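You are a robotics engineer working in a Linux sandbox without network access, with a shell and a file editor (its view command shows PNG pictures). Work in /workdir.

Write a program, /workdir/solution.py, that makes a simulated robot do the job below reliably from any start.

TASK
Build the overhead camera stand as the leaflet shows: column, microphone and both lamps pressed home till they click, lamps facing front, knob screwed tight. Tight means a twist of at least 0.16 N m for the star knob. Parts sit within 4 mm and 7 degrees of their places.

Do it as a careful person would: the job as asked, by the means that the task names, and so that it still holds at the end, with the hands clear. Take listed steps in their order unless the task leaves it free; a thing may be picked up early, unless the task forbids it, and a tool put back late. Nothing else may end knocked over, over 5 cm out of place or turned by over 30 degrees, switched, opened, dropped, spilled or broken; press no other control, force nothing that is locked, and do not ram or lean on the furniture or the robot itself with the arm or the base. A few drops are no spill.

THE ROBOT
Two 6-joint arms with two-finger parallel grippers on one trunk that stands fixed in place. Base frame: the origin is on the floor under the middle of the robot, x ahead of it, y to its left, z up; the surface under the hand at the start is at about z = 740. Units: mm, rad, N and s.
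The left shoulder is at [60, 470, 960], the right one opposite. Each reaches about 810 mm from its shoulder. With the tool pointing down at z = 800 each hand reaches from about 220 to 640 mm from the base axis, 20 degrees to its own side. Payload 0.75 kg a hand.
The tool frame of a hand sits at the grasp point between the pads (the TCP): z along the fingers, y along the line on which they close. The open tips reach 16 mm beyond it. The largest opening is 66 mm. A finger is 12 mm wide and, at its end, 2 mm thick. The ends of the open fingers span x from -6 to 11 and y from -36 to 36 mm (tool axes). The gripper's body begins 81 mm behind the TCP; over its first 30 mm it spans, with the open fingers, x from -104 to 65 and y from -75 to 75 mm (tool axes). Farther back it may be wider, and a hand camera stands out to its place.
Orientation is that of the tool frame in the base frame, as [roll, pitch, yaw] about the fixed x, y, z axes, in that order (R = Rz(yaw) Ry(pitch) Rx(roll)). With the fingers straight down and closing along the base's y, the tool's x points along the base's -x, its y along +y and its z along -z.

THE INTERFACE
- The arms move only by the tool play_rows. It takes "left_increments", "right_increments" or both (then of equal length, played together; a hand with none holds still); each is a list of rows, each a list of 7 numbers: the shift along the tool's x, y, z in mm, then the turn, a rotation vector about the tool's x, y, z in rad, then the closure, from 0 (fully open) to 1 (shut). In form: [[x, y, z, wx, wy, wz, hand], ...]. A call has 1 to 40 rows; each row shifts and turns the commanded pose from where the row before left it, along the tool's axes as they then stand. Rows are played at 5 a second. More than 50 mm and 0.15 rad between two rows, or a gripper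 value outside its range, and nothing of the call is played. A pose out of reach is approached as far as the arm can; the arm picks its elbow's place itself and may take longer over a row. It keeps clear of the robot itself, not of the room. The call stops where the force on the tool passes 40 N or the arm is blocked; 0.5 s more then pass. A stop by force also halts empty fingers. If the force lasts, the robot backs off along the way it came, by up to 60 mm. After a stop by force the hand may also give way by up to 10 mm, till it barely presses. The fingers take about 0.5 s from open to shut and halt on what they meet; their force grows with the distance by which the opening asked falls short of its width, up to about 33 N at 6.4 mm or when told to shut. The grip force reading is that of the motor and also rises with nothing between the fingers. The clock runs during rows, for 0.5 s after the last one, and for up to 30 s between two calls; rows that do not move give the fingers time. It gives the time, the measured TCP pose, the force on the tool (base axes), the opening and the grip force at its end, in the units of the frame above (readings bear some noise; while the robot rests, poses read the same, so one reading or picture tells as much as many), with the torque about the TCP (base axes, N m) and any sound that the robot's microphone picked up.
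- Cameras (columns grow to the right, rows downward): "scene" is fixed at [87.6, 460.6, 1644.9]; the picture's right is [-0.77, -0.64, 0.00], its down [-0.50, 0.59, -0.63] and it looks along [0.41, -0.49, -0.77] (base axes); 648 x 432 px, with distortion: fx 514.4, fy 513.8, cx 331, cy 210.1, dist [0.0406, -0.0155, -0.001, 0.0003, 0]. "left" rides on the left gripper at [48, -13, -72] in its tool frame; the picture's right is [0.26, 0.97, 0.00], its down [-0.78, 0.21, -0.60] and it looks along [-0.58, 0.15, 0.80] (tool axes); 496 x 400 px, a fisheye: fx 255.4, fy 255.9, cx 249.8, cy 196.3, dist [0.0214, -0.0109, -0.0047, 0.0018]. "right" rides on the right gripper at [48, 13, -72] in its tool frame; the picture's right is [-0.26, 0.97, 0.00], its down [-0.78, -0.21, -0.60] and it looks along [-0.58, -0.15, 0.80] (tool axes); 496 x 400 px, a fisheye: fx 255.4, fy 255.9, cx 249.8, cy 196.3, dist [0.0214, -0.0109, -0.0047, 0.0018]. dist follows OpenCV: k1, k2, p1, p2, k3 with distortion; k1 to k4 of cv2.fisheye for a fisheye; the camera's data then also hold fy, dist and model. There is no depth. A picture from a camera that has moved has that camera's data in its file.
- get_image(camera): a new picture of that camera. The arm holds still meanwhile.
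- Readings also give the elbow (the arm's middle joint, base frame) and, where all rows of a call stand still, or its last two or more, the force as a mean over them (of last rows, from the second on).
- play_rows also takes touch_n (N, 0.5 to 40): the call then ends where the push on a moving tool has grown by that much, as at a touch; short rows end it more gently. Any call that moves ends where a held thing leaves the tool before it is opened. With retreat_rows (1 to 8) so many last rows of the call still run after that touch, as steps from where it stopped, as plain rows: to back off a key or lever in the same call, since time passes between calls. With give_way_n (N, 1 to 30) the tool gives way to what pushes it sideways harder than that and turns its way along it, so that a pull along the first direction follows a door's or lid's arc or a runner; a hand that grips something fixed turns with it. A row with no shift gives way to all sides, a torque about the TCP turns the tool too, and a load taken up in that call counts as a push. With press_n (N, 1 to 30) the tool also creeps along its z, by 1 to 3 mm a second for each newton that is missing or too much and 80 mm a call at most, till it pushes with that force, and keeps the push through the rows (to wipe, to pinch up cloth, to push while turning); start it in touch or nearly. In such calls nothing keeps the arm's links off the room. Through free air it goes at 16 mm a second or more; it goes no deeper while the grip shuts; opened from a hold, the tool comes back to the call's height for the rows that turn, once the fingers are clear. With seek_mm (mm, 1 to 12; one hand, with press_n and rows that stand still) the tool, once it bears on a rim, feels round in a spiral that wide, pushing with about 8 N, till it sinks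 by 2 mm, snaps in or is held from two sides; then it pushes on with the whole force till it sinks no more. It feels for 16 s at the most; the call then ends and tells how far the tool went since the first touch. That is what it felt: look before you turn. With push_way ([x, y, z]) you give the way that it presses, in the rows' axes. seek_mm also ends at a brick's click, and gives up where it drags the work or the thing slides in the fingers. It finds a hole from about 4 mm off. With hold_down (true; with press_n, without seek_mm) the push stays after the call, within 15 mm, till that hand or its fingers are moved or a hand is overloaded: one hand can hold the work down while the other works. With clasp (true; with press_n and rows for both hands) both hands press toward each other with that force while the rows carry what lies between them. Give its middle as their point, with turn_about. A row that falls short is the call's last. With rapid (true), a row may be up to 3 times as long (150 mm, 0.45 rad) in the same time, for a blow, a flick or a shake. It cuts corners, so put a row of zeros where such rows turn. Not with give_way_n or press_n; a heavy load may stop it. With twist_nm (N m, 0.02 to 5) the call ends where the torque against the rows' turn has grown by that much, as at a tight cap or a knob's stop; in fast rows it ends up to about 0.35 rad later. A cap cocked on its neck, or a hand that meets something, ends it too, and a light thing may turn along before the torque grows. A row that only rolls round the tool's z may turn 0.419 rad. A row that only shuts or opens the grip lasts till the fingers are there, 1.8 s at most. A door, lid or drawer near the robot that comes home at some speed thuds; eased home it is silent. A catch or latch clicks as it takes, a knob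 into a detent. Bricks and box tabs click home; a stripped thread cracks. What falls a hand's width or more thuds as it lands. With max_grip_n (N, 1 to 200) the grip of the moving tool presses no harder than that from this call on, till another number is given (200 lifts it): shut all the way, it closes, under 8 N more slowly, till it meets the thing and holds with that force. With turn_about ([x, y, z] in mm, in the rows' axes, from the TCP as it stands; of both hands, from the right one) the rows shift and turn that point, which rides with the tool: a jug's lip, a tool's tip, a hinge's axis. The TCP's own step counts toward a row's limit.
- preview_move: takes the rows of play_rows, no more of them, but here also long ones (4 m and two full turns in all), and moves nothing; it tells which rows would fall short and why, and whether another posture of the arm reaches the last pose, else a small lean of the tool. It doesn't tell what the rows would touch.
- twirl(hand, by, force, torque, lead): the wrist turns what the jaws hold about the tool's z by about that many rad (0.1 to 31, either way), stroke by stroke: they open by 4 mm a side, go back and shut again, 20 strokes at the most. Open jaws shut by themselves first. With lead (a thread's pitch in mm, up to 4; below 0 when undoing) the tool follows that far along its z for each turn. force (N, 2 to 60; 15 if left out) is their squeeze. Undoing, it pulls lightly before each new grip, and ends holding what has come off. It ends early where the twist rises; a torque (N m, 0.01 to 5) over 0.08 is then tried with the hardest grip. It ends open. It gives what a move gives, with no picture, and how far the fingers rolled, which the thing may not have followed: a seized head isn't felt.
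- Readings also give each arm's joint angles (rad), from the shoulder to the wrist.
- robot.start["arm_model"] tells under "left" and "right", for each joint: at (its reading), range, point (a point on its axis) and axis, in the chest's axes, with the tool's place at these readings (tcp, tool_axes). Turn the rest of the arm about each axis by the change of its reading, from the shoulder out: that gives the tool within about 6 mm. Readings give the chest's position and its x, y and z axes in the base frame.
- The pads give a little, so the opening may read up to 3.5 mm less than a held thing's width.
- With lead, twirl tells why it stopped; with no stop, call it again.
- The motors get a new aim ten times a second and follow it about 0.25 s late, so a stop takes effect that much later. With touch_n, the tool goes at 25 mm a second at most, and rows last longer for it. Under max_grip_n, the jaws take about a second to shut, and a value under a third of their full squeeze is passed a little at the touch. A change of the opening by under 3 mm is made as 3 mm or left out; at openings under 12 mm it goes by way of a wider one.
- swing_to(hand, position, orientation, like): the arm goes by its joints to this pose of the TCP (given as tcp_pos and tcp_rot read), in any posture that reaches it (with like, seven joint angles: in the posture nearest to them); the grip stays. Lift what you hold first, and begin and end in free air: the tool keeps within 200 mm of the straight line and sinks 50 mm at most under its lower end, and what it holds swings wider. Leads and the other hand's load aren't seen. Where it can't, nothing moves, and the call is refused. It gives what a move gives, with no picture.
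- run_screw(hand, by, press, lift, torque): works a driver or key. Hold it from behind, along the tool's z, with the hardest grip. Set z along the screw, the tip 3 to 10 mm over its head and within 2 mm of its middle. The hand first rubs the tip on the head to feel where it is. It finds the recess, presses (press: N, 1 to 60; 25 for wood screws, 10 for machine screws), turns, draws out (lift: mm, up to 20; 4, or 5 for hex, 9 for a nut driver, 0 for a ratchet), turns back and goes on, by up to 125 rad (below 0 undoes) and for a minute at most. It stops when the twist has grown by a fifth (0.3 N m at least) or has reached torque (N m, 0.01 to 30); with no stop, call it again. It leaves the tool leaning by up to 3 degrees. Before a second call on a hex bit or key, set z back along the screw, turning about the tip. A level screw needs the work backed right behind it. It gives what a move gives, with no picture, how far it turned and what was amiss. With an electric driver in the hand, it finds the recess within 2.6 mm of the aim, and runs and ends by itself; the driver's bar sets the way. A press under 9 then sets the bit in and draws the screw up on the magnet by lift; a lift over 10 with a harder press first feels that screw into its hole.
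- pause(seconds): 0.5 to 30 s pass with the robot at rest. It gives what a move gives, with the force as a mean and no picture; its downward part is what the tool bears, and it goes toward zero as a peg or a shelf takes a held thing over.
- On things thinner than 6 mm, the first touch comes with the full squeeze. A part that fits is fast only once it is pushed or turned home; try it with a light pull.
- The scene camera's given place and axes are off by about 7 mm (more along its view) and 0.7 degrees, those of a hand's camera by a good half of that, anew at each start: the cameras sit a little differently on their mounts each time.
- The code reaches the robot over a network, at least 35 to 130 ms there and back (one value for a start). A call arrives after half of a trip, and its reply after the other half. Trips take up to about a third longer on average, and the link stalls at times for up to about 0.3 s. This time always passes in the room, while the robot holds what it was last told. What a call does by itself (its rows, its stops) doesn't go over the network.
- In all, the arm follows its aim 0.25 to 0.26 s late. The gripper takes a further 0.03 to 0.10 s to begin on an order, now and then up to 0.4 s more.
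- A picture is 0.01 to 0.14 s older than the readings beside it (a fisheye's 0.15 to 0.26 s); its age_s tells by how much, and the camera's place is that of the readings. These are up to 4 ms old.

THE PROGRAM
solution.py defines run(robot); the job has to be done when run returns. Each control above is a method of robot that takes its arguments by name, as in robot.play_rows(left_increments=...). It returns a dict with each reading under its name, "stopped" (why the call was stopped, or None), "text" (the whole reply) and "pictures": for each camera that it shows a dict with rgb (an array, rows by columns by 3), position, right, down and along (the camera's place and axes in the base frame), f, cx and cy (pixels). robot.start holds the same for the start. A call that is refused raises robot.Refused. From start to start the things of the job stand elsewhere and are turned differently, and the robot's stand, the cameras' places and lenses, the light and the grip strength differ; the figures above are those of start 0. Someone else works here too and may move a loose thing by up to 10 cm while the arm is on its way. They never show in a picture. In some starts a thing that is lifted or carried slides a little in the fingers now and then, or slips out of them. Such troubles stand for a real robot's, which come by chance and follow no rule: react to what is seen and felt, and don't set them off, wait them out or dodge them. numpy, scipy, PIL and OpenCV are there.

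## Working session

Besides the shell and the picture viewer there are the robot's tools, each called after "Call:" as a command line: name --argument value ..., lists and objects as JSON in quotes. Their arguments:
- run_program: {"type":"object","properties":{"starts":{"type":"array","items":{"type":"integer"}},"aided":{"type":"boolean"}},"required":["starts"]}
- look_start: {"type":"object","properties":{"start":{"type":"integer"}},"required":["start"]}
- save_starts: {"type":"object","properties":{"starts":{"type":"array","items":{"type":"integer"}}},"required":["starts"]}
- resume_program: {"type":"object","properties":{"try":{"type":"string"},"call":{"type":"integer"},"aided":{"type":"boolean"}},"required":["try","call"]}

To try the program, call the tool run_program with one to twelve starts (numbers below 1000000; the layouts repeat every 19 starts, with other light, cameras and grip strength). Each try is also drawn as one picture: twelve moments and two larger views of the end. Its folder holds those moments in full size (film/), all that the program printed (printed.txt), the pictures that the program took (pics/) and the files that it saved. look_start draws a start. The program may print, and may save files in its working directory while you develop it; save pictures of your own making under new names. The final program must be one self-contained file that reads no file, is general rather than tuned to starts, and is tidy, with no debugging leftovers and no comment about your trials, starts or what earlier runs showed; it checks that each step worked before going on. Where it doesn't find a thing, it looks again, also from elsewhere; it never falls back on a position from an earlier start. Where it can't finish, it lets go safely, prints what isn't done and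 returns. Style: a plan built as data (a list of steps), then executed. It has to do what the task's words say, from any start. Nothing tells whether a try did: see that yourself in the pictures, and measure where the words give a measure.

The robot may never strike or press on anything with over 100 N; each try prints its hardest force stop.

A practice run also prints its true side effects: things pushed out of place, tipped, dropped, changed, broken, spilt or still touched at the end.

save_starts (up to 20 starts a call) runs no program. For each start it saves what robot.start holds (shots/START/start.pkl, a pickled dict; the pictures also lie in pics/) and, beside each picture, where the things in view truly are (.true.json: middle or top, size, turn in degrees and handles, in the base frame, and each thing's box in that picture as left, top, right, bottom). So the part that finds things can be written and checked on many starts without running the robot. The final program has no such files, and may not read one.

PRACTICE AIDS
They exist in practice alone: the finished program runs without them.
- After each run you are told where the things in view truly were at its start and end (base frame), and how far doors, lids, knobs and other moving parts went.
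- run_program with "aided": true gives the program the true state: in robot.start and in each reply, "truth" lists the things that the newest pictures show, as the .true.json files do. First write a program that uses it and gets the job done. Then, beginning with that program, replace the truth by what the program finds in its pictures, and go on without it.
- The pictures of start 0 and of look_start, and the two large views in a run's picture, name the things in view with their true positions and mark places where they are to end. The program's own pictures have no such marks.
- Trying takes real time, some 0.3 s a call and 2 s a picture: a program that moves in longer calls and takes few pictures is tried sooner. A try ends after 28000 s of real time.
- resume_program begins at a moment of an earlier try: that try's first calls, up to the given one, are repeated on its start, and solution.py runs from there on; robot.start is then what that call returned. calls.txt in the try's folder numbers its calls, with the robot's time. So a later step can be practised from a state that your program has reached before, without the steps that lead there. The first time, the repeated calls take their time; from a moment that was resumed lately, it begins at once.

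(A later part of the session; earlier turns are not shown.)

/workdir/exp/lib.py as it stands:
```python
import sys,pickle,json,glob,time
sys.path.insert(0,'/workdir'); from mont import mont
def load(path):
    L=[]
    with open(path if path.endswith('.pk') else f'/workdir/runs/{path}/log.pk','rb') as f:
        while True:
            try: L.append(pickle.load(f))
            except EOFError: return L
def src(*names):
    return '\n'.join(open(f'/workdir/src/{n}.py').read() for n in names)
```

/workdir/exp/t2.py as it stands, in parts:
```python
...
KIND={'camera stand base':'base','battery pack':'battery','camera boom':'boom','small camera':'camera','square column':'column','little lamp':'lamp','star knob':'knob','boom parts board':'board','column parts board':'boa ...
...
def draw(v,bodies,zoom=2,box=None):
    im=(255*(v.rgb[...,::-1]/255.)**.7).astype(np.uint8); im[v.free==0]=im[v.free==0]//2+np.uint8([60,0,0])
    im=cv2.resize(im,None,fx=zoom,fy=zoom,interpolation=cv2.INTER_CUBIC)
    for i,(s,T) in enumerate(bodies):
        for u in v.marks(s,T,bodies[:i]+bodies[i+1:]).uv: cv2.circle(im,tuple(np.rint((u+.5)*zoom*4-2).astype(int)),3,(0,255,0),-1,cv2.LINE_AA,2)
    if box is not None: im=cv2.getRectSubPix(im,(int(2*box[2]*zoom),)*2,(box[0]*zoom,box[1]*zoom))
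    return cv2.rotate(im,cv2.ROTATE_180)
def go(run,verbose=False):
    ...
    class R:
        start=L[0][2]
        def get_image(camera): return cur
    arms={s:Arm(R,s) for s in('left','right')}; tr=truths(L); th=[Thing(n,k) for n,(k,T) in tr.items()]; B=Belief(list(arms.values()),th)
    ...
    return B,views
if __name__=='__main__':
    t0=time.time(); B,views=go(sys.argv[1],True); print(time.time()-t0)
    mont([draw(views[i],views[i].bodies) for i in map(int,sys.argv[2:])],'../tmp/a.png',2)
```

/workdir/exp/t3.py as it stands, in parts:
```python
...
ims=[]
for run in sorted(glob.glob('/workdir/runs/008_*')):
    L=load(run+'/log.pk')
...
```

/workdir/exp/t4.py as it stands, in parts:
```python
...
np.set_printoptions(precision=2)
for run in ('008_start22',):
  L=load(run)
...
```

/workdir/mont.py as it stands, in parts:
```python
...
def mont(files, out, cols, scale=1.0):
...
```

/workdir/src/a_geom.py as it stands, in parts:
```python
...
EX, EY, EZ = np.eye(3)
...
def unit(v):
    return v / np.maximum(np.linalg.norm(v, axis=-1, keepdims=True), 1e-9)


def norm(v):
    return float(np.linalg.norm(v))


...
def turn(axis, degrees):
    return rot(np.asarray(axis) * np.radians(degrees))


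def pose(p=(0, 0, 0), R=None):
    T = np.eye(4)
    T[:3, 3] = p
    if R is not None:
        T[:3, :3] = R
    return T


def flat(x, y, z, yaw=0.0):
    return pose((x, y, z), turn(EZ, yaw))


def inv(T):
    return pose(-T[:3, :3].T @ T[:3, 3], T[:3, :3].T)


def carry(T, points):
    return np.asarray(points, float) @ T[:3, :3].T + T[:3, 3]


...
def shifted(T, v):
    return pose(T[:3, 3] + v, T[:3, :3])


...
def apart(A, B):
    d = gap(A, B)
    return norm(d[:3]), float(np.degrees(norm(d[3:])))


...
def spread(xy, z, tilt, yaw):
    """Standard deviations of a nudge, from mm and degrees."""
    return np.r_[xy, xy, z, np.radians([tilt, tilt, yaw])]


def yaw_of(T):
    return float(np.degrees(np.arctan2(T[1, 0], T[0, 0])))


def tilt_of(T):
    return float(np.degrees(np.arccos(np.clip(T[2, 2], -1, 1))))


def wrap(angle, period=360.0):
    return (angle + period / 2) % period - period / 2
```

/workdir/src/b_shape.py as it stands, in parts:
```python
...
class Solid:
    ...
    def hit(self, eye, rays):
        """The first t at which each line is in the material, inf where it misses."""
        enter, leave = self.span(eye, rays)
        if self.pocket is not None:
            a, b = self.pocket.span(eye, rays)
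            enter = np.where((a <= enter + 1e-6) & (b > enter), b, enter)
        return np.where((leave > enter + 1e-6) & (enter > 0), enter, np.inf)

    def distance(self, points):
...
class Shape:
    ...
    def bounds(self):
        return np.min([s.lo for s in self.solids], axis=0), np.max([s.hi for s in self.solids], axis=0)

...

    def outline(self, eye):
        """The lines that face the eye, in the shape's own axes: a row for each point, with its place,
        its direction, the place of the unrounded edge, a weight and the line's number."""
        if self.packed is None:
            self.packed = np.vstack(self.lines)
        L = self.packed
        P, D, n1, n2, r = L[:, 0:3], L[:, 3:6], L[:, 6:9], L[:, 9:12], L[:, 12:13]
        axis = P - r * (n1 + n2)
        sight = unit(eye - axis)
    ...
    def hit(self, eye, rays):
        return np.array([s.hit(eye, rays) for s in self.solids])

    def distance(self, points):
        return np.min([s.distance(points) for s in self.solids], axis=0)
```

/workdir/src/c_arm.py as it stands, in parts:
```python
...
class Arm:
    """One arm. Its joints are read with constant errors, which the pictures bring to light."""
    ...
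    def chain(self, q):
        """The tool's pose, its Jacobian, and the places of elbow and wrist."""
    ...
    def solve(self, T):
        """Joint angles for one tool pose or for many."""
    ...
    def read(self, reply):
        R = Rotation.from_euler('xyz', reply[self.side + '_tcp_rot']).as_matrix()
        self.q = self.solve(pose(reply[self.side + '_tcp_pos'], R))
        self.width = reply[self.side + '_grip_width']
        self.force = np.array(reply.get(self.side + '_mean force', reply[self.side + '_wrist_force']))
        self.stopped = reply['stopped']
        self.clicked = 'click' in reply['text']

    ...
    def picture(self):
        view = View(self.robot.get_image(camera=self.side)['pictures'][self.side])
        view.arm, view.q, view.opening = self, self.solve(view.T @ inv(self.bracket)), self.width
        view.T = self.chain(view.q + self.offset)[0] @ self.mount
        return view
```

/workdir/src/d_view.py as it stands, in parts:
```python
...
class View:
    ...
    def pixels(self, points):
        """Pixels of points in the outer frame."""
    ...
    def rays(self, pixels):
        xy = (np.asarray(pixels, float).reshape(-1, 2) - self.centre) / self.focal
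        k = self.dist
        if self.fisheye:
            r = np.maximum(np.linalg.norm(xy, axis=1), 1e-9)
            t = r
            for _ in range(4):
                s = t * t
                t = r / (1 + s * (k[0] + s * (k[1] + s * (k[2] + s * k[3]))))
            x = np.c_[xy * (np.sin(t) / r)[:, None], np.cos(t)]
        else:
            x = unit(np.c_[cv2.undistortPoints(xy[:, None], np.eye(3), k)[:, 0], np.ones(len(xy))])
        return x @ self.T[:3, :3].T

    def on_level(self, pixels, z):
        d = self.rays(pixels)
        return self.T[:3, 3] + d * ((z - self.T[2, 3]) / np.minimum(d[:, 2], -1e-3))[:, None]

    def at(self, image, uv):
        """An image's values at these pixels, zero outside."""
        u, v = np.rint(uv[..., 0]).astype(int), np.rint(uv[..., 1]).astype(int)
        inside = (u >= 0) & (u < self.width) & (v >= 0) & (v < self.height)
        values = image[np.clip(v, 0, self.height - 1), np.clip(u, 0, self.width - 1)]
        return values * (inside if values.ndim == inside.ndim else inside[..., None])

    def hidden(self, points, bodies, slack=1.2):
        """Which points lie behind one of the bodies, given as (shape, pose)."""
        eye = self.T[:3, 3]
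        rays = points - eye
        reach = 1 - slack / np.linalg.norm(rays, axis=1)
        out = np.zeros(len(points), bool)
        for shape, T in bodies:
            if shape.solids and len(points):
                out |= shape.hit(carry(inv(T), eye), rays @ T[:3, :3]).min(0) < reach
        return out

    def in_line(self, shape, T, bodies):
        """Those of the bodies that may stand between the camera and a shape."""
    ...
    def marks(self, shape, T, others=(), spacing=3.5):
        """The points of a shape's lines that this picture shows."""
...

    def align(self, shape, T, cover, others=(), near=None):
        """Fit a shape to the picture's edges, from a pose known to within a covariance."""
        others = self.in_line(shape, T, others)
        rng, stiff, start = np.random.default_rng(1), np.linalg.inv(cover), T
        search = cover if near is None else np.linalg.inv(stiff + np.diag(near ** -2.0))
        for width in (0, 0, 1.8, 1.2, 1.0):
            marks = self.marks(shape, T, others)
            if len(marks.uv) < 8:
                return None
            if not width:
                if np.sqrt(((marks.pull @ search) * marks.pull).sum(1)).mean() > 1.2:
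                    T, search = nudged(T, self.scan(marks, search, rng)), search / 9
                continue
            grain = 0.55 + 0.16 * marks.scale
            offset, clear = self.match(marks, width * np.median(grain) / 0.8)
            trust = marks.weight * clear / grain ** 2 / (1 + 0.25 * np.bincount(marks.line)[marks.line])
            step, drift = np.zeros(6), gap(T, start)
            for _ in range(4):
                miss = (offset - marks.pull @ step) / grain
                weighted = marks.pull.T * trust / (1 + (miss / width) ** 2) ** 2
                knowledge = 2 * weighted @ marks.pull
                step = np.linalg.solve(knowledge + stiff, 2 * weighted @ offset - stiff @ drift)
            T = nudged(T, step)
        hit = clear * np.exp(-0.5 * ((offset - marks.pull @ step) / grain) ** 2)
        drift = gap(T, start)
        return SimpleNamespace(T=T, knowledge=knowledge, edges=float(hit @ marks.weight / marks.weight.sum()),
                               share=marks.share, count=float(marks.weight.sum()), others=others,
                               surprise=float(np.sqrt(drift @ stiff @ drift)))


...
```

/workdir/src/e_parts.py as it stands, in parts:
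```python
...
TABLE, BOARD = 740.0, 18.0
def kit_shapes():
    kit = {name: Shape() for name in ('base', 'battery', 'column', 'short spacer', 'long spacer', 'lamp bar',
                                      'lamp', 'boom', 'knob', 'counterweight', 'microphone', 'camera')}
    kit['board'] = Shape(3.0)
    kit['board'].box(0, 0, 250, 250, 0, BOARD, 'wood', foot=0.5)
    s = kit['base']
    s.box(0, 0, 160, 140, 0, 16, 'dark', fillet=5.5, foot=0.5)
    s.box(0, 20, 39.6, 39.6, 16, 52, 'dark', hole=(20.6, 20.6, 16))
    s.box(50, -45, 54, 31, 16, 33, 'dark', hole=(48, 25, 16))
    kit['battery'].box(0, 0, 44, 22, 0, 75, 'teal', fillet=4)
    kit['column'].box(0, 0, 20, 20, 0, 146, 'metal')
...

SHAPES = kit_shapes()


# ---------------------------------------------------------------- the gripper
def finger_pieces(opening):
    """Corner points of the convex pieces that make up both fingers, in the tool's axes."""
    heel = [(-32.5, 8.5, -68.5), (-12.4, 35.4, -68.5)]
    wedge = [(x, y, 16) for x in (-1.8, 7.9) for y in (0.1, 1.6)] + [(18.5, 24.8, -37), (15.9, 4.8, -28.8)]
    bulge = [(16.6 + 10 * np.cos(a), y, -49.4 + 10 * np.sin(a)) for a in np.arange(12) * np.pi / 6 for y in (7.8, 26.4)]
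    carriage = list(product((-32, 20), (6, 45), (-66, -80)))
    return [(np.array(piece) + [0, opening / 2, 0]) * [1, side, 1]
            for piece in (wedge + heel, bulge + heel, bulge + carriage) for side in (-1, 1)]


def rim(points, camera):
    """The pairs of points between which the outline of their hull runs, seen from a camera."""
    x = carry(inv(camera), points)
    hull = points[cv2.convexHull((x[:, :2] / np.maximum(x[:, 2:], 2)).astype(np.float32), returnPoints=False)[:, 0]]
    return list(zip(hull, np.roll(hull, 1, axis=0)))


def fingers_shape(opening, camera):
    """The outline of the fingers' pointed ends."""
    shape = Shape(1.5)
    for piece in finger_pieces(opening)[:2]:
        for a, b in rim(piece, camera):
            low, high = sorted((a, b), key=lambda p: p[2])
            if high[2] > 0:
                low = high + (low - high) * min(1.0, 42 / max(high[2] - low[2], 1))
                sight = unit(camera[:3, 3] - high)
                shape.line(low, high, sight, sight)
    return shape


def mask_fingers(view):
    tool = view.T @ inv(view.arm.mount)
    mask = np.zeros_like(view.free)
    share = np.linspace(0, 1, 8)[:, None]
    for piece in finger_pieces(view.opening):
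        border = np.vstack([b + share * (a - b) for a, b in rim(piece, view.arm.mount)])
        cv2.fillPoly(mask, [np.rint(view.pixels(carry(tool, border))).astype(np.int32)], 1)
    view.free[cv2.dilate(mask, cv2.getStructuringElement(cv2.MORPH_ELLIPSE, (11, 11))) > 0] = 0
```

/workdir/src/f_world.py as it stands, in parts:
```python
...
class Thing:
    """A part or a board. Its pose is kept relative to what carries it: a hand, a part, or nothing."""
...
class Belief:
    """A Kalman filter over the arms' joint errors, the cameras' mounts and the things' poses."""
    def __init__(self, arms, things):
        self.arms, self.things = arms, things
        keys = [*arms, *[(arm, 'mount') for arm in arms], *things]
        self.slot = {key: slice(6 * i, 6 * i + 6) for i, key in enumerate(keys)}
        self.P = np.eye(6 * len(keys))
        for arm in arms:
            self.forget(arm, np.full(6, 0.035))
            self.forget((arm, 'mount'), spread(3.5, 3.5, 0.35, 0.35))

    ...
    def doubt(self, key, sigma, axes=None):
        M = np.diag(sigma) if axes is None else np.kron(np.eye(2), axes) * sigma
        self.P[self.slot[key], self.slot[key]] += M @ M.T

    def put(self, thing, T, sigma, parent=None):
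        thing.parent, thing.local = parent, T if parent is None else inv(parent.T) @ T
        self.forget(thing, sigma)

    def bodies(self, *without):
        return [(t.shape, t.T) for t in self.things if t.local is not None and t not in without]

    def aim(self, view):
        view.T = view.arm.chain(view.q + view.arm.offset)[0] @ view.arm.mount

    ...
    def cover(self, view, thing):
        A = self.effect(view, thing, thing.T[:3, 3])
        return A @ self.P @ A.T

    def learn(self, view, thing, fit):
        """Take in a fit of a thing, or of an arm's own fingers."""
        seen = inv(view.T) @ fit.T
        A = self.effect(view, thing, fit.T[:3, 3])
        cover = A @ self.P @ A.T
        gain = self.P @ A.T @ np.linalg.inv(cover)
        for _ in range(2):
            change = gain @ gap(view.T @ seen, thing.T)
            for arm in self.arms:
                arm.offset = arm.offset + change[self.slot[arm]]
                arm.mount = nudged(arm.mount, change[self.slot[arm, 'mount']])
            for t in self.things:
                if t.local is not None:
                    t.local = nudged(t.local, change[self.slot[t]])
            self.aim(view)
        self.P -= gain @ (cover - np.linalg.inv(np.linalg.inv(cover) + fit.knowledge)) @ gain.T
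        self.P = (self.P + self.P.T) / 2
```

```bash
cd /workdir; python3 - <<'E'
s=open('src/c_arm.py').read()
s=s.replace('''        view.arm, view.q, view.opening = self, self.solve(view.T @ inv(self.bracket)), self.width
        view.T = self.chain(view.q + self.offset)[0] @ self.mount
''','''        self.q = self.solve(view.T @ inv(self.bracket))
        view.arm, view.q, view.opening, view.T = self, self.q, self.width, self.T @ self.mount
''')
open('src/c_arm.py','w').write(s)
E
cd exp; cat > t6.py <<'E'
from t2 import *
np.set_printoptions(precision=2)
S={}; keep={}
for run in sorted(glob.glob('/workdir/runs/008_*')):
    B,views=go(run+'/log.pk'); keep[run]=[(v.T,v.bodies,{t.name:f.edges for t,f in v.fits.items()}) for v in views]
    for v in views:
        uv=np.mgrid[4:496:3,4:400:3].reshape(2,-1).T.astype(float); uv=uv[v.at(v.free,uv)>0]; r=v.rays(uv); eye=v.T[:3,3]
        X=v.on_level(uv,740); best=np.where((r[:,2]<-.3)&(X[:,0]>330)&(X[:,0]<600)&(np.abs(X[:,1])<480),np.linalg.norm(X-eye,axis=1),np.inf); lab=np.where(np.isfinite(best),'table','').astype('U20')
        ontable=np.isfinite(best)
        for sh,T in v.bodies:
            h=sh.hit(carry(inv(T),eye),r@T[:3,:3]); k=h.argmin(0); t=h.min(0); m=t<best; best[m]=t[m]
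            kind=[n for n in SHAPES if SHAPES[n] is sh][0]
            lab[m]=np.array([str(s.paint)+(':'+kind if s.paint in('metal','dark') else '') for s in sh.solids])[k[m]]
        c=v.at(v.smooth,uv); v.white=np.median(c[lab=='table'],0)
        for l in set(lab)-{''}: S.setdefault(l,[]).append((c[lab==l]+2)/v.white)
    print('   white',*[v.white.round() for v in views[:3]+views[5:10]+views[-1:]])
pickle.dump(S,open('col.pkl','wb'))
for l in sorted(S):
    c=np.log(np.vstack(S[l])); f=np.c_[c[:,0]-c[:,1],c[:,2]-c[:,1],c.max(1)]
    print(l.ljust(18),len(c),*[np.percentile(f[:,i],[4,20,50,80,96]) for i in range(3)])
E
python3 t6.py | sed 's#/workdir/runs/008_##;s#/log.pk##' | cut -c1-190
```

```text
start0 left [ 17.61  -6.29   1.6  -46.88   3.72   7.81] [-1.67  1.32  2.01 -0.03 -0.08 -0.17] [1.17 1.97 3.75 2.42 2.91 2.93] [0.13 0.28 0.21]
start0 right [  2.29 -31.24 -15.74   7.72  23.29 -83.46] [-2.31  3.07  3.4   0.05 -0.32 -0.23] [2.37 3.8  5.87 3.96 5.18 4.45] [0.18 0.34 0.24]
   white [154. 164. 167.] [161. 170. 173.] [150. 158. 162.] [159. 168. 171.] [160. 169. 173.] [139. 137. 132.] [171. 168. 160.] [146. 145. 139.] [149. 148. 144.]
start10 left [  1.77  28.15 -27.57   9.76  32.73   0.43] [-1.03 -6.18 -0.73  0.12  0.13  0.18] [1.57 2.57 4.08 2.57 4.34 3.95] [0.24 0.34 0.49]
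start10 right [-24.51   2.87 -10.41  55.7   26.68  27.71] [-2.81 -2.5   1.45 -0.16  0.1   0.23] [1.14 1.89 3.64 2.35 3.03 2.98] [0.13 0.27 0.21]
   white [161. 167. 170.] [155. 161. 164.] [149. 155. 158.] [154. 161. 164.] [133. 144. 151.] [149. 162. 170.] [141. 153. 161.] [145. 158. 166.] [140. 152. 160.]
start17 left [ 19.62 -11.18   9.44 -55.57  -5.58  61.94] [ 5.89 -0.44 -0.58  0.31  0.09 -0.31] [1.19 1.7  2.96 2.35 3.05 3.61] [0.15 0.3  0.22]
start17 right [ -7.7   13.51 -11.37  20.27   6.98 -17.08] [ 1.09 -3.45  1.63 -0.12 -0.03 -0.41] [1.19 1.92 3.33 2.43 3.32 3.44] [0.19 0.3  0.35]
   white [168. 179. 179.] [161. 172. 173.] [170. 182. 183.] [169. 180. 181.] [157. 167. 169.] [170. 165. 161.] [169. 163. 159.] [165. 160. 156.] [162. 156. 153.]
start18 left [ -3.05  -6.52  35.12   1.51  15.25 -44.54] [-4.99  2.65  4.39 -0.15  0.09  0.11] [ 3.94  5.36 10.3   5.62  9.46  7.28] [0.26 0.42 0.44]
start18 right [-11.94  31.08  10.61  54.09  -3.12  50.42] [-1.87 -1.6  -1.84  0.06  0.34  0.39] [3.7  4.29 7.39 5.22 7.03 6.99] [0.22 0.42 0.26]
   white [154. 151. 146.] [192. 183. 167.] [181. 177. 166.] [198. 189. 167.] [176. 172. 165.] [178. 175. 168.] [158. 153. 144.] [197. 191. 181.] [188. 183. 174.]
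start22 left [  2.8    1.29  -2.05   6.8    5.48 -13.82] [-1.41 -3.95 -1.3  -0.15  0.23 -0.14] [1.17 1.94 3.54 2.35 3.29 3.24] [0.15 0.28 0.22]
start22 right [  7.4   -7.97  11.03  -3.69 -20.25  17.45] [-9.44 -2.23  4.26 -0.45  0.09 -0.27] [1.14 1.8  3.46 2.41 3.08 2.91] [0.12 0.24 0.2 ]
   white [124. 128. 130.] [159. 162. 165.] [150. 154. 157.] [171. 176. 179.] [155. 160. 163.] [150. 156. 160.] [147. 153. 156.] [148. 154. 158.] [160. 167. 171.]
start26 left [-18.02   2.53  -1.    48.2   -8.47   3.27] [-0.42 -0.84  3.19  0.    0.4   0.19] [1.52 2.41 4.19 2.48 3.88 3.54] [0.14 0.28 0.21]
start26 right [-10.19   1.74  -4.34  23.04   4.57  18.75] [-1.85  4.14 -0.43  0.27  0.14 -0.06] [1.23 1.79 2.92 2.27 3.35 3.56] [0.15 0.27 0.23]
   white [201. 211. 212.] [179. 188. 188.] [174. 183. 183.] [177. 186. 187.] [173. 179. 175.] [149. 154. 151.] [143. 149. 146.] [144. 149. 146.] [152. 158. 154.]
start28 left [ -9.05   1.75  -2.93  28.     5.38 -30.5 ] [ 0.05 -2.03 -4.29 -0.45 -0.03 -0.38] [1.17 1.83 3.29 2.35 3.1  3.18] [0.15 0.28 0.23]
start28 right [  3.41   2.96  -9.98 -16.14  17.8  -33.52] [-3.55 -3.12  5.69 -0.31  0.13 -0.06] [1.18 1.6  2.92 2.36 3.2  3.38] [0.13 0.26 0.2 ]
   white [155. 164. 162.] [151. 160. 157.] [159. 168. 165.] [151. 159. 157.] [157. 166. 163.] [142. 151. 153.] [154. 163. 166.] [155. 165. 168.] [145. 155. 158.]
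start33 left [-12.66  12.58 -21.5   49.42  27.23   4.63] [-2.02 -3.05  2.49 -0.66  0.36 -0.1 ] [1.59 2.29 3.95 2.56 4.11 3.8 ] [0.14 0.3  0.22]
start33 right [ 18.63  69.68 -42.74  -6.24  -3.9  -56.27] [ 1.67 -3.16  0.12  0.14  0.07  0.26] [2.01 3.07 6.19 3.95 5.97 4.95] [0.21 0.42 0.25]
   white [173. 177. 181.] [178. 183. 188.] [171. 175. 180.] [151. 155. 159.] [190. 196. 198.] [188. 195. 196.] [197. 205. 207.] [193. 200. 203.] [202. 210. 212.]
start4 left [ 86.98 -28.64 -68.06  21.81  40.65  65.64] [-3.22 -1.05 -4.7  -0.09  0.37 -0.43] [10.42 17.66 24.    9.65 18.36 11.99] [0.27 0.48 0.29]
start4 right [-3.85 -2.46  0.95 10.39 -0.91  5.84] [ 2.83 -1.87  0.65 -0.45 -0.19  0.05] [1.21 1.98 3.54 2.42 3.63 3.65] [0.15 0.29 0.22]
   white [171. 170. 166.] [155. 154. 149.] [177. 176. 170.] [167. 166. 159.] [131. 136. 136.] [180. 188. 190.] [160. 168. 169.] [161. 169. 171.] [154. 162. 163.]
start8 left [ -9.42   2.8   -3.95  24.87   1.21 -38.55] [ 2.37 -2.29  2.21 -0.04 -0.13 -0.49] [1.12 1.9  3.36 2.27 3.23 3.38] [0.14 0.28 0.21]
start8 right [-18.06  30.63 -47.17   3.79  54.79 -29.11] [ 9.42  1.36 -5.23 -0.15  0.09 -0.15] [1.41 2.34 4.19 2.84 3.9  3.93] [0.19 0.36 0.26]
   white [142. 142. 134.] [162. 162. 153.] [166. 166. 157.] [169. 168. 159.] [167. 168. 159.] [152. 156. 152.] [165. 169. 165.] [165. 169. 165.] [175. 180. 176.]
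None               7439 [-0.07 -0.03 -0.01  0.01  0.14] [-0.21  0.04  0.05  0.1   0.15] [-1.35 -1.17 -0.7  -0.01  0.34]
dark:base          72782 [-0.04 -0.03 -0.02 -0.    0.01] [0.01 0.04 0.06 0.07 0.09] [-1.58 -0.93 -0.66 -0.54  0.04]
dark:boom          15662 [-0.02 -0.01  0.01  0.09  0.13] [-0.2  -0.11  0.03  0.05  0.07] [-1.36 -0.95 -0.71 -0.4   0.17]
dark:knob          364 [0.11 0.13 0.23 0.6  0.92] [-0.31 -0.24 -0.21 -0.16 -0.06] [-1.79 -1.31 -0.63  0.01  0.26]
dark:lamp          12291 [-0.01  0.    0.03  0.12  0.14] [-0.23 -0.17 -0.01  0.04  0.05] [-1.08 -0.84 -0.61 -0.2   0.26]
dark:long spacer   4435 [-0.03  0.01  0.09  0.13  0.16] [-0.28 -0.19 -0.12  0.01  0.07] [-2.12 -1.39 -1.08 -0.32  0.19]
dark:microphone    185 [0.1  0.11 0.13 0.14 0.16] [-0.26 -0.23 -0.2  -0.17 -0.13] [-1.28 -0.95  0.01  0.2   0.28]
light              779 [0.06 0.08 0.09 0.11 0.12] [-0.32 -0.25 -0.2  -0.15 -0.09] [-0.5  -0.17 -0.01  0.09  0.19]
metal:boom         30961 [-0.01  0.    0.01  0.06  0.13] [-0.21 -0.08  0.01  0.03  0.04] [-0.52 -0.09  0.18  0.41  0.57]
metal:column       9113 [-0.01  0.    0.07  0.12  0.14] [-0.25 -0.19 -0.09  0.01  0.04] [-0.36 -0.22 -0.1   0.01  0.17]
metal:lamp bar     31806 [-0.01  0.    0.02  0.1   0.14] [-0.23 -0.15  0.    0.03  0.05] [-0.44 -0.05  0.15  0.36  0.6 ]
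metal:microphone   674 [-0.01  0.01  0.1   0.17  0.38] [-1.2  -0.29 -0.14  0.02  0.05] [-0.64 -0.33 -0.14  0.04  0.27]
orange             3634 [-0.    0.31  0.52  0.65  0.73] [-0.93 -0.76 -0.54 -0.31  0.02] [-0.65 -0.28 -0.05  0.22  0.42]
red                5854 [0.1  0.43 0.72 0.9  0.99] [-0.24 -0.19 -0.12 -0.05 -0.01] [-0.38  0.03  0.21  0.36  0.47]
table              296466 [-0.01 -0.   -0.    0.    0.04] [-0.06 -0.    0.    0.01  0.03] [-0.33 -0.09  0.02  0.1   0.2 ]
teal               6790 [-1.01 -0.89 -0.63 -0.28  0.  ] [-0.16 -0.07 -0.    0.03  0.04] [-0.8  -0.57 -0.38 -0.1   0.04]
white              7649 [-0.01  0.    0.03  0.09  0.15] [-0.23 -0.1   0.    0.03  0.06] [-0.65 -0.06  0.19  0.36  0.49]
wood               326662 [0.   0.11 0.13 0.14 0.16] [-0.27 -0.24 -0.2  -0.17  0.01] [-0.36  0.02  0.19  0.32  0.44]
yellow             2327 [0.05 0.15 0.24 0.31 0.4 ] [-1.32 -0.98 -0.87 -0.25 -0.11] [-0.53 -0.16  0.01  0.14  0.33]
```

```bash
cd /workdir; python3 - <<'E'
s=open('src/d_view.py').read()
s=s.replace('''    def hidden(self''','''    def sort_colours(self, cast=None):
        """Rate each pixel for each paint, against the table's grey. Gives the camera's colour cast."""
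        log = np.log(self.smooth + 2)
        uv = np.mgrid[0:self.width:6, 0:self.height:6].reshape(2, -1).T
        spots = self.at(log, uv[(self.at(self.free, uv) > 0) & (self.rays(uv)[:, 2] < -0.25)])
        spots = spots if len(spots) > 50 else log[self.free > 0]
        spots = spots[spots[:, 1] > np.percentile(spots[:, 1], 88) - 0.42]
        if cast is None:
            tint = spots - spots[:, 1:2]
            cast = np.median(tint[tint[:, 2] > np.percentile(tint[:, 2], 45)], axis=0)
        log -= np.float32(cast + np.median(spots[:, 1]))
        a, b, light = log[..., 0] - log[..., 1], log[..., 2] - log[..., 1], log[..., 1]
        hue, vivid = np.degrees(np.arctan2(-b, a)), np.hypot(a, b)
        warm = ramp(0.5 * a - 0.85 * b, 0.10, 0.17)
        grey = ramp(vivid, 0.3, 0.2) * (1 - warm)
        plain = np.clip(np.dstack([400 * a, 400 * b, 200 * light])[::3, ::3] + 128, 0, 255).astype(np.uint8)
        odd = cv2.absdiff(plain, cv2.medianBlur(plain, 31)).max(2)
        paints = dict(wood=warm * ramp(vivid, 0.62, 0.48) * ramp(hue, 30, 42) * ramp(light, -0.9, -0.6),
                      yellow=ramp(vivid, 0.42, 0.6) * ramp(np.abs(hue - 78), 19, 13),
                      orange=ramp(vivid, 0.34, 0.5) * ramp(np.abs(hue - 44), 19, 13),
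                      red=ramp(vivid, 0.25, 0.45) * ramp(np.abs(hue - 6), 24, 15),
                      teal=ramp(-a, 0.12, 0.3) * ramp(np.abs(b), 0.32, 0.2),
                      dark=ramp(light, -0.25, -0.5) * ramp(vivid, 0.55, 0.4),
                      metal=np.maximum(grey, 0.35 * ramp(vivid, 0.4, 0.3)) * ramp(light, -0.95, -0.6),
                      white=np.maximum(grey, 0.35 * ramp(vivid, 0.4, 0.3)) * ramp(light, -0.7, -0.35),
                      light=ramp(light, -0.75, -0.4),
                      odd=cv2.resize(ramp(odd, 8, 24), (self.width, self.height)))
        self.paints = {name: (255 * rating).astype(np.uint8) for name, rating in paints.items()}
        return cast

    def border(self, solid, T):
        """The outline, in pixels, of the box round a solid."""
        corners = carry(T, list(product(*zip(solid.lo, solid.hi))))
        if (carry(inv(self.T), corners)[:, 2] < 3).any():
            return None
        share = np.linspace(0, 1, 5)[:, None]
        points = np.vstack([a + share * (b - a) for a, b in rim(corners, self.T)])
        return np.rint(self.pixels(points)).astype(np.int32)

    def unexplained(self, paint, bodies):
        """The pixels of a paint that stand out and belong to none of these bodies."""
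        rating = self.paints[paint].copy()
        if paint in ('metal', 'white'):
            rating = cv2.multiply(rating, self.paints['odd'], scale=1 / 255)
        alike = ('metal', 'white') if paint in ('metal', 'white') else (paint,)
        for shape, T in bodies:
            for solid in shape.solids:
                border = self.border(solid, T) if solid.paint in alike else None
                if border is not None:
                    cv2.fillPoly(rating, [border], 0)
                    cv2.polylines(rating, [border], True, 0, 3)
        return rating

    def colours(self, shape, T, others):
        """How well the picture's colours bear out a shape, from 0 to 1."""
        uv = self.pixels(carry(T, shape.corners()))
        lo, hi = uv.min(0), uv.max(0)
        lo, hi = np.maximum(lo - 0.15 * (hi - lo), 0), np.minimum(hi + 0.15 * (hi - lo), self.free.shape[::-1])
        uv = np.mgrid[lo[0]:hi[0]:28j, lo[1]:hi[1]:28j].reshape(2, -1).T
        uv = uv[self.at(self.free, uv) > 0]
        eye, rays = self.T[:3, 3], self.rays(uv)
        depth = shape.hit(carry(inv(T), eye), rays @ T[:3, :3])
        inside = np.isfinite(depth.min(0))
        shown = inside & ~self.hidden(eye + rays * np.minimum(depth.min(0), 1e4)[:, None], others)
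        agree, count = 0.0, 0.0
        for i, solid in enumerate(shape.solids):
            if solid.paint:
                own = uv[shown & (depth.argmin(0) == i)]
                agree, count = agree + self.at(self.paints[solid.paint], own).sum() / 255, count + len(own)
        spill = self.at(self.unexplained(shape.solids[0].paint, others), uv[~inside]).sum() / 255
        return float(agree / max(count, 1)), float(spill / max(count, 1))

    def hidden(self''')
s=s.replace('''    def align(self, shape, T, cover, others=(), near=None):
        """Fit a shape to the picture's edges, from a pose known to within a covariance."""
        others = self.in_line(shape, T, others)
        rng, stiff, start = np.random.default_rng(1), np.linalg.inv(cover), T
        search = cover if near is None else np.linalg.inv(stiff + np.diag(near ** -2.0))
''','''    def align(self, shape, start, cover, others=(), guess=None, seed=0):
        """Fit a shape to the picture's edges, from a pose known to within a covariance."""
        rng, stiff = np.random.default_rng(seed), np.linalg.inv(cover)
        T, search = start, cover
        if guess is not None:
            near = spread(4, 50, 30, min(12, 500 / norm(np.ptp(shape.corners(), axis=0)[:2])))
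            T, search = guess, np.linalg.inv(stiff + np.diag(near ** -2.0))
        others = self.in_line(shape, T, others)
''')
s=s.replace('''        return SimpleNamespace(T=T, knowledge=knowledge, edges=float(hit @ marks.weight / marks.weight.sum()),
                               share=marks.share, count=float(marks.weight.sum()), others=others,
                               surprise=float(np.sqrt(drift @ stiff @ drift)))
''','''        edges = float(hit @ marks.weight / marks.weight.sum())
        agree, spill = self.colours(shape, T, others) if shape.solids else (1.0, 0.0)
        return SimpleNamespace(T=T, knowledge=knowledge, edges=edges, agree=agree, spill=spill,
                               score=edges * agree, share=marks.share, count=float(marks.weight.sum()),
                               surprise=float(np.sqrt(drift @ stiff @ drift)))


def ramp(x, zero, one):
    return np.clip((np.float32(x) - zero) / (one - zero), 0, 1)


def rim(points, camera):
    """The pairs of points between which the outline of their hull runs, seen from a camera."""
    x = carry(inv(camera), points)
    flat_view = (x[:, :2] / np.maximum(x[:, 2:], 2)).astype(np.float32)
    hull = points[cv2.convexHull(flat_view, returnPoints=False)[:, 0]]
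    return list(zip(hull, np.roll(hull, -1, axis=0)))
''')
s=s.replace("xy = (np.asarray(pixels, float).reshape(-1, 2) - self.centre) / self.focal","xy = (np.asarray(pixels, float).reshape(-1, 2) - self.centre) / self.focal")
open('src/d_view.py','w').write(s)
s=open('src/e_parts.py').read()
i=s.index("def rim("); j=s.index("def fingers_shape")
s=s[:i]+s[j:]
s=s.replace("border = np.vstack([b + share * (a - b) for","border = np.vstack([a + share * (b - a) for")
s=s.replace('''SHAPES = kit_shapes()
''','''SHAPES = kit_shapes()

# For each kind: how many times it looks the same in a full turn (0 if round), and the ways
# in which it can lie, each as a turn from upright about its own x or y.
UPRIGHT, ON_BACK, ON_FRONT, ON_SIDE, OTHER_SIDE, INVERTED = (EX, 0), (EX, -90), (EX, 90), (EY, 90), (EY, -90), (EY, 180)
HABITS = {
    'board': (4, [UPRIGHT]),
    'base': (1, [UPRIGHT]),
    'boom': (1, [UPRIGHT, INVERTED, ON_SIDE, OTHER_SIDE]),
    'lamp bar': (2, [UPRIGHT, INVERTED, ON_BACK]),
    'camera': (1, [UPRIGHT, INVERTED, ON_BACK, ON_FRONT, ON_SIDE, OTHER_SIDE]),
    'battery': (2, [UPRIGHT, ON_BACK, ON_SIDE]),
    'knob': (0, [UPRIGHT, INVERTED, ON_BACK]),
    'counterweight': (0, [UPRIGHT, ON_BACK, (EX, 40)]),
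    'short spacer': (4, [UPRIGHT, ON_BACK]),
    'column': (4, [UPRIGHT, ON_BACK]),
    'lamp': (1, [UPRIGHT, ON_BACK, ON_FRONT]),
    'long spacer': (4, [UPRIGHT, ON_BACK]),
    'microphone': (0, [UPRIGHT, (EX, 85)]),
}


def stances(kind):
    """The poses in which a part can lie on the plane z = 0, with its middle over the origin."""
    shape, poses = SHAPES[kind], []
    for axis, degrees in HABITS[kind][1]:
        T = pose(R=turn(axis, degrees))
        foot = carry(T, shape.skin())[:, 2].min() if degrees else 0.0
        poses.append(shifted(T, -carry(T, np.mean(shape.bounds(), axis=0)) * [1, 1, 0] - foot * EZ))
    return poses
''')
open('src/e_parts.py','w').write(s)
s=open('src/b_shape.py').read()
s=s.replace('''    def outline(self, eye):''','''    def skin(self, pitch=9.0):
        """Points spread over the surface."""
        points = []
        for s in self.solids:
            grid = np.array(list(product(*[np.linspace(-1, 1, int(2 * h / pitch) + 2 + (s.kind != 'box'))
                                           for h in s.half])))
            grid = grid[np.abs(grid).max(1) > 0.99]
            k = {'box': 0, 'round': 2, 'ball': 3}[s.kind]
            if k:
                grid[:, :k] = unit(grid[:, :k]) * np.abs(grid[:, :k]).max(1, keepdims=True)
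            points.append(s.mid + grid * s.half)
        return np.vstack(points)

    def core(self, count=40):
        """Points spread through the material, each with its paint."""
        solids = [s for s in self.solids if s.paint and s.half.min() > 3]
        shares = np.array([np.prod(np.sort(s.half)[1:]) for s in solids])
        rng, out = np.random.default_rng(0), []
        for s, share in zip(solids, shares / shares.sum()):
            points = s.mid + np.clip(rng.uniform(-1.3, 1.3, (400, 3)), -1, 1) * np.maximum(s.half - 2, 1)
            out += [(p, s.paint) for p in points[s.distance(points) < -0.9][:round(count * share)]]
        return out

    def outline(self, eye):''')
open('src/b_shape.py','w').write(s)
s=open('src/f_world.py').read()
s=s.replace("spread(3.5, 3.5, 0.35, 0.35)","spread(4.5, 4.5, 0.35, 0.35)")
s+='''    def snapshot(self):
        return (self.P.copy(), [(a.offset, a.mount) for a in self.arms], [(t.parent, t.local) for t in self.things])

    def restore(self, snapshot):
        self.P = snapshot[0].copy()
        for arm, (arm.offset, arm.mount) in zip(self.arms, snapshot[1]):
            pass
        for t, (t.parent, t.local) in zip(self.things, snapshot[2]):
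            pass

    def see(self, view, thing, guess=None, least=0.3):
        """Fit a thing in a picture and, if it is plainly there, learn from the fit."""
        self.aim(view)
        fit = view.align(thing.shape, thing.T, self.cover(view, thing), self.bodies(thing), guess)
        if fit is None or fit.share < 0.2:
            return None
        fit.good = fit.score > least and fit.edges > 0.4 and fit.surprise < 6
        if fit.good:
            self.learn(view, thing, fit)
        return fit

    def floor(self, points):
        """The height of the table or board under each point."""
        z = np.full(len(points), TABLE)
        for t in self.things:
            if t.kind == 'board' and t.local is not None:
                z[np.abs(carry(inv(t.T), points)[:, :2]).max(1) < 125] = TABLE + BOARD
        return z

    def guesses(self, thing, views, centre, radius, lying=None, count=8):
        """Poses near a place at which the pictures have a thing's colours."""
        cell, size = 4.0, norm(np.ptp(thing.shape.corners(), axis=0))
        axes = [np.arange(max(c - radius, lo) - size / 2, min(c + radius, hi) + size / 2, cell)
                for c, lo, hi in zip(centre, (190, -680), (780, 680))]
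        grid = np.stack([*np.meshgrid(*axes, indexing='ij'), np.zeros([len(a) for a in axes])], -1)
        level = thing.kind in ('board', 'base')
        grid[..., 2] = TABLE if level else self.floor(grid.reshape(-1, 3)).reshape(grid.shape[:2])
        core, others, pad = thing.shape.core(90 if level else 40), self.bodies(thing), int(size / 2 / cell) + 2
        for view in views:
            self.aim(view)
        ratings = {paint: [view.unexplained(paint, others) for view in views] for paint in {p for _, p in core}}
        layers = {}

        def layer(paint, height):
            if (paint, height) not in layers:
                total, seen = 0.02 * 255 * 0.3, 0.02
                for view, rating in zip(views, ratings[paint]):
                    uv = view.pixels(grid + height * EZ).astype(np.float32)
                    free = cv2.remap(view.free, uv, None, cv2.INTER_NEAREST)
                    total, seen = total + cv2.remap(rating, uv, None, cv2.INTER_LINEAR) * free, seen + free
                layers[paint, height] = np.pad(np.float32(total / seen / 255), pad)
            return layers[paint, height]

        found, fold = [], HABITS[thing.kind][0]
        for number, stance in enumerate(stances(thing.kind)):
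            if lying is not None and lying != (number > 0):
                continue
            period = 360 if number else 360 / fold if fold else 1
            for yaw in np.arange(0, period, 20 if size < 100 else 5):
                T = flat(0, 0, 0, yaw) @ stance
                score = np.zeros(grid.shape[:2], np.float32)
                for point, paint in core:
                    x, y, z = carry(T, point)
                    i, j = pad + round(x / cell), pad + round(y / cell)
                    score += layer(paint, 7 * int(z / 7) + 3)[i:i + score.shape[0], j:j + score.shape[1]]
                score = cv2.GaussianBlur(score, (0, 0), 0.8) / len(core)
                for _ in range(2):
                    i, j = np.unravel_index(score.argmax(), score.shape)
                    found.append((score[i, j], number, yaw, period, shifted(T, grid[i, j])))
                    score[max(i - 7, 0):i + 8, max(j - 7, 0):j + 8] = 0
        kept = []
        for score, number, yaw, period, T in sorted(found, key=lambda f: -f[0]):
            if score > 0.25 and not any(n == number and abs(wrap(yaw - y, period)) < min(25, 2500 / size)
                                        and apart(T, other)[0] < 25 for n, y, other in kept):
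                kept.append((number, yaw, T))
        return [T for _, _, T in kept[:count]]

    def weigh(self, thing, views, guess):
        """Take a thing to be near a guessed pose, and rate that by the pictures."""
        size = norm(np.ptp(thing.shape.corners(), axis=0))
        level = thing.kind in ('board', 'base')
        tilt = 0.1 if level else 1.5 if tilt_of(guess) < 1 else 6
        self.put(thing, guess, spread(25, 0.3 if level else 8, tilt, min(25, 1500 / size)))
        shown = [(v.marks(thing.shape, guess, self.bodies(thing)), v) for v in views]
        shown = sorted([(m.weight.sum() * m.share, v) for m, v in shown if m.share > 0.25], key=lambda s: -s[0])
        total, count, shares = 0.0, 1e-6, 0.0
        for i, (_, view) in enumerate(shown[:3]):
            fit = self.see(view, thing, None if i else guess, least=0.15)
            if fit is not None:
                total += fit.count * fit.score / (1 + fit.spill)
                count, shares = count + fit.count, shares + fit.share
                if total / count < 0.2:
                    break
        return total / count * min(1.0, 0.55 + 0.55 * shares)

    def find(self, thing, views, centre=(480, 0), radius=700):
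        """Search the pictures for a thing. Tells whether it was found."""
        thing.parent, thing.local = None, None
        before, best, after = self.snapshot(), 0.0, None
        for lying in (False, True):
            for guess in self.guesses(thing, views, centre, radius, lying, 14 if lying else 6) if best < 0.62 else []:
                score = self.weigh(thing, views, guess) - 0.03 * lying
                if score > best:
                    best, after = score, self.snapshot()
                self.restore(before)
        thing.score = best
        if best > 0.33:
            self.restore(after)
        return best > 0.33


'''
s=s.replace('''        self.P = (self.P + self.P.T) / 2


    def snapshot''','''        self.P = (self.P + self.P.T) / 2

    def snapshot''')
s=s.replace('''        for arm, (arm.offset, arm.mount) in zip(self.arms, snapshot[1]):
            pass
        for t, (t.parent, t.local) in zip(self.things, snapshot[2]):
            pass
''','''        for arm, state in zip(self.arms, snapshot[1]):
            arm.offset, arm.mount = state
        for t, state in zip(self.things, snapshot[2]):
            t.parent, t.local = state
''')
open('src/f_world.py','w').write(s)
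E
cd exp; cat > t7.py <<'E'
from t2 import *
NAMES=['base','boom','lamp bar','camera','battery','knob','counterweight','short spacer','column','lamp','lamp','long spacer','microphone']
def tru(L):
    D={}
    for n,k,o in L:
        for t in o.get('truth',[]):
            if t['name'] in KIND: D[t['name'],round(t['centre'][1]/60) if 'lamp' in t['name'] else 0]=(KIND[t['name']] or t['name'],t)
    return list(D.values())
def survey(run,verbose=True,use=(1,0,2,8,7,9)):
    L=load(run)
    class R:
        start=L[0][2]
        def get_image(camera): return cur
    arms={s:Arm(R,s) for s in('left','right')}; boards={s:Thing(s,'board') for s in arms}; th=[Thing(n) for n in NAMES]; B=Belief(list(arms.values()),[*boards.values(),*th]); base=th[0]
    V={'left':[],'right':[]}
    for name,k,cur in L[1:]:
        if name!='get_image':
            for a in arms.values(): a.read(cur)
        elif k['camera']!='scene': V[k['camera']].append(arms[k['camera']].picture())
    t0=time.time(); views=[]; out=''
    for s,a in arms.items():
        cast=None; vs=[V[s][i] for i in(1,0,2)]
        a.q=vs[0].q; best=None
        for seed in range(6):
            v=vs[seed%3]; a.q=v.q; B.aim(v); f=v.align(fingers_shape(66,a.mount),a.T,B.cover(v,a),seed=seed)
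            if best is None or f.edges>best[1].edges: best=v,f
            if f.edges>.95: break
        a.q=best[0].q; B.learn(best[0],a,best[1]); out+=f'\n {s} fing {seed} {best[1].edges:.2f} '
        for v in vs:
            B.aim(v); mask_fingers(v); cast=v.sort_colours(cast); B.doubt(a,np.full(6,.0012)); views.append(v); out+='| '
            for t in (boards[s],base,boards['left' if s=='right' else 'right']):
                if t.local is None:
                    if t is base and v is vs[2]: B.find(t,vs,(500,0),250); out+=f'base found {t.score:.2f} '
                    if t is boards[s]: B.find(t,[v],(480,a.outward*270),220); out+=f'board found {t.score:.2f} '
                    continue
                if v.marks(t.shape,t.T).share<.3: continue
                f=B.see(v,t,least=.45)
                if f is None or not f.good:
                    for g in B.guesses(t,[v],t.T[:2,3],70,count=1):
                        g=g@flat(0,0,0,90*round(wrap(yaw_of(t.T)-yaw_of(g))/90)); f=B.see(v,t,g); out+='re '
                if f: out+=f'{t.name} {f.edges:.2f}*{f.agree:.2f}/{f.surprise:.0f} '
    for t in th[1:]: B.find(t,views)
    if verbose: print(out)
    out=''; T=tru(L)
    for t in th:
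        if t.local is None: out+=f' [{t.name[:7]} MISSING {t.score:.2f}]'; continue
        c=[x for k,x in T if k==t.kind]; x=min(c,key=lambda x:norm(x['centre']-t.middle)); e=t.middle-x['centre']; fold=HABITS[t.kind][0]
        dy=wrap(yaw_of(t.T)-x['yaw'],360/fold) if fold and x['tilt']<5 else 0; dt=abs(wrap(tilt_of(t.T),180))-x['tilt']
        bad=norm(e)>9 or abs(dy)>6 or abs(dt)>10
        out+=f' [{t.name[:7]} {t.score:.2f} BAD {e} {dy:.0f} {dt:.0f}]' if bad else f' {t.name[:4]} {t.score:.2f}/{norm(e):.0f}'
    print(run,f'{time.time()-t0:.0f}s',out)
    return B,views
if __name__=='__main__':
    if len(sys.argv)>1:
        B,views=survey('008_start'+sys.argv[1]); mont([(B.aim(views[i]),draw(views[i],B.bodies()))[1] for i in map(int,sys.argv[2:])],'../tmp/a.png',2)
    else:
        for r in sorted(glob.glob('/workdir/runs/008_*')): survey(r.split('/')[-1])
E
python3 t7.py
```

```text
 left fing 0 0.98 | board found 0.72 | left 0.93*0.75/0 | left 0.91*0.81/1 base found 0.59 
 right fing 1 0.99 | board found 0.63 base 0.85*0.90/2 | right 0.89*0.72/2 base 0.66*0.97/1 | right 0.93*0.68/0 base 0.69*0.94/0 left 0.65*0.71/0 
008_start0 15s  base 0.59/2 [boom MISSING 0.28] [lamp ba MISSING 0.17] [camera MISSING 0.13] [battery 0.43 BAD [-2.4 -0.9 -1. ] 8 0] knob 0.73/2 coun 0.69/3 shor 0.56/5 [column MISSING 0.16] [lamp 0.34 BAD [ -31.5 -368.9   -8.3] 175 88] [lamp 0.45 BAD [161.2  49.4  -1.7] -92 88] [long sp 0.50 BAD [-154.7  -57.1   -2.7] -1 87] [microph MISSING 0.13]

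 left fing 0 0.98 | board found 0.64 | left 0.98*0.83/1 | left 0.92*0.84/1 base found 0.60 
 right fing 0 0.98 | board found 0.66 base 0.66*0.92/2 | right 0.90*0.70/1 | right 0.92*0.74/1 base 0.74*0.96/1 left 0.78*0.72/1 
008_start10 15s  base 0.60/7 [boom MISSING 0.29] [lamp ba MISSING 0.22] [camera MISSING 0.19] batt 0.82/7 knob 0.75/7 coun 0.59/7 shor 0.57/7 [column MISSING 0.18] [lamp MISSING 0.30] [lamp MISSING 0.30] [long sp MISSING 0.26] [microph MISSING 0.23]

 left fing 0 0.99 | board found 0.73 | left 0.92*0.76/2 | left 0.89*0.75/1 base found 0.65 
 right fing 0 0.99 | board found 0.49 base 0.70*0.94/2 | right 0.90*0.73/0 | right 0.87*0.66/1 base 0.70*0.98/1 
008_start17 15s  base 0.65/3 [boom MISSING 0.26] [lamp ba MISSING 0.12] [camera MISSING 0.20] batt 0.62/2 knob 0.72/2 coun 0.82/2 shor 0.64/3 [column MISSING 0.18] [lamp 0.40 BAD [ -12.6 -389.9    5. ] 175 89] [lamp 0.42 BAD [157.8  57.2   3.9] -85 0] [long sp 0.47 BAD [-161.9   27.1   -1.3] 1 79] micr 0.57/2

 left fing 0 0.97 | board found 0.38 | left 0.75*0.72/1 | left 0.86*0.79/4 base found 0.48 
 right fing 0 0.98 | board found 0.69 base 0.65*0.97/3 | right 0.91*0.73/3 | right 0.96*0.65/2 base 0.56*0.95/2 re left 0.35*0.66/0 
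008_start18 15s  [base 0.48 BAD [ 9.1  2.2 -0.2] -2 0] [boom MISSING 0.09] [lamp ba MISSING 0.16] [camera MISSING 0.16] [battery 0.62 BAD [ 9.8  4.  -3.9] 0 -1] [knob 0.71 BAD [ 9.4  2.3 -0.1] 0 0] [counter 0.82 BAD [ 9.8  2.4 -0.1] 0 0] [short s MISSING 0.18] [column MISSING 0.18] [lamp 0.35 BAD [   0.5 -357.7   -5.1] 1 89] [lamp 0.37 BAD [177.5 -36.7  -6.6] 90 86] [long sp 0.37 BAD [-146.7 -435.5  -10.7] 0 88] [microph MISSING 0.27]

 left fing 0 0.99 | board found 0.72 | left 0.96*0.74/1 | left 0.94*0.79/1 base found 0.61 
 right fing 0 0.98 | board found 0.70 base 0.68*0.93/1 | right 0.89*0.72/1 | right 0.94*0.66/1 base 0.77*0.95/1 left 0.87*0.84/1 
008_start22 14s  base 0.61/4 [boom MISSING 0.31] [lamp ba MISSING 0.11] [camera MISSING 0.15] batt 0.79/5 knob 0.77/4 coun 0.80/5 shor 0.60/6 [column MISSING 0.15] [lamp 0.33 BAD [  -8.9 -361.9    5.6] 2 84] lamp 0.77/4 [long sp 0.47 BAD [-240.1 -572.1    4.5] -28 85] [microph 0.36 BAD [293.2   9.3 -16.5] 0 0]

 left fing 0 0.98 | board found 0.60 | left 0.86*0.74/1 | left 0.96*0.78/1 base found 0.51 
 right fing 1 0.99 | board found 0.65 base 0.67*0.96/2 | right 0.92*0.72/1 base 0.68*0.97/1 | right 0.85*0.62/1 base 0.76*0.95/2 left 0.78*0.72/2 
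008_start26 14s  base 0.51/3 [boom MISSING 0.28] [lamp ba MISSING 0.16] [camera MISSING 0.14] batt 0.69/2 knob 0.73/2 coun 0.75/3 shor 0.63/2 [column MISSING 0.21] [lamp MISSING 0.30] [lamp MISSING 0.30] long 0.70/3 [microph MISSING 0.21]

 left fing 0 0.97 | board found 0.65 | left 0.86*0.73/1 | left 0.93*0.76/1 base found 0.73 
 right fing 0 0.99 | board found 0.44 re base 0.37*0.96/4 re left 0.60*0.34/2 | re right 0.06*0.72/5 | re right 0.29*0.62/5 re base 0.34*0.95/4 left 0.68*0.86/3 
008_start28 16s  [base 0.73 BAD [17.7 17.3 -0.1] 2 0] [boom MISSING 0.21] [lamp ba MISSING 0.13] [camera MISSING 0.15] [battery 0.52 BAD [  9.6 -18.8  27.6] -2 3] [knob 0.48 BAD [ 13.3 -11.9  15.3] 0 0] [counter 0.71 BAD [  3.5 -11.4  15.8] 0 -1] [short s 0.47 BAD [ 8.1 21.  -0.1] 4 1] [column MISSING 0.19] [lamp 0.33 BAD [ -11.  -361.9    4.4] 168 84] [lamp 0.64 BAD [ 5.7 13.3  0.5] -177 1] [long sp 0.71 BAD [ 6.3 20.4 -0.9] 4 1] [microph MISSING 0.18]

 left fing 0 0.98 | board found 0.25 | board found 0.24 | board found 0.74 base found 0.63 
 right fing 1 0.98 | board found 0.63 base 0.80*0.91/2 | right 0.92*0.67/1 base 0.68*0.98/1 | right 0.93*0.70/2 base 0.72*0.96/1 left 0.73*0.73/1 
008_start33 15s  base 0.63/3 [boom MISSING 0.28] [lamp ba MISSING 0.19] [camera MISSING 0.21] batt 0.68/6 knob 0.75/5 coun 0.78/6 [short s 0.55 BAD [-0.7  4.3 -1.4] -7 0] [column MISSING 0.17] [lamp MISSING 0.29] [lamp MISSING 0.29] [long sp MISSING 0.27] [microph MISSING 0.21]

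 left fing 1 0.98 | board found 0.72 | | left 0.94*0.79/1 base found 0.60 
 right fing 0 0.96 | board found 0.60 base 0.71*0.93/1 left 0.95*0.85/2 | right 0.87*0.68/1 base 0.70*0.96/0 | right 0.79*0.66/1 base 0.72*0.95/1 left 0.67*0.73/1 
008_start4 15s  base 0.60/6 [boom MISSING 0.25] [lamp ba MISSING 0.11] [camera MISSING 0.17] batt 0.65/6 knob 0.74/5 coun 0.59/6 shor 0.54/7 [column MISSING 0.24] [lamp MISSING 0.25] [lamp MISSING 0.25] long 0.49/9 [microph MISSING 0.20]

 left fing 0 0.98 | board found 0.74 | left 0.98*0.76/1 | left 0.91*0.77/1 base found 0.67 
 right fing 0 0.99 | board found 0.42 re base 0.39*0.98/3 | re right 0.36*0.75/1 | re right 0.52*0.67/4 re base 0.34*1.00/2 
008_start8 16s  base 0.67/1 [boom MISSING 0.26] [lamp ba MISSING 0.12] [camera MISSING 0.22] [battery MISSING 0.28] [knob MISSING 0.23] [counter 0.34 BAD [ 15.5 -19.8   3.1] 0 -0] shor 0.72/1 [column MISSING 0.16] [lamp MISSING 0.31] [lamp MISSING 0.31] long 0.73/1 [microph MISSING 0.27]
```

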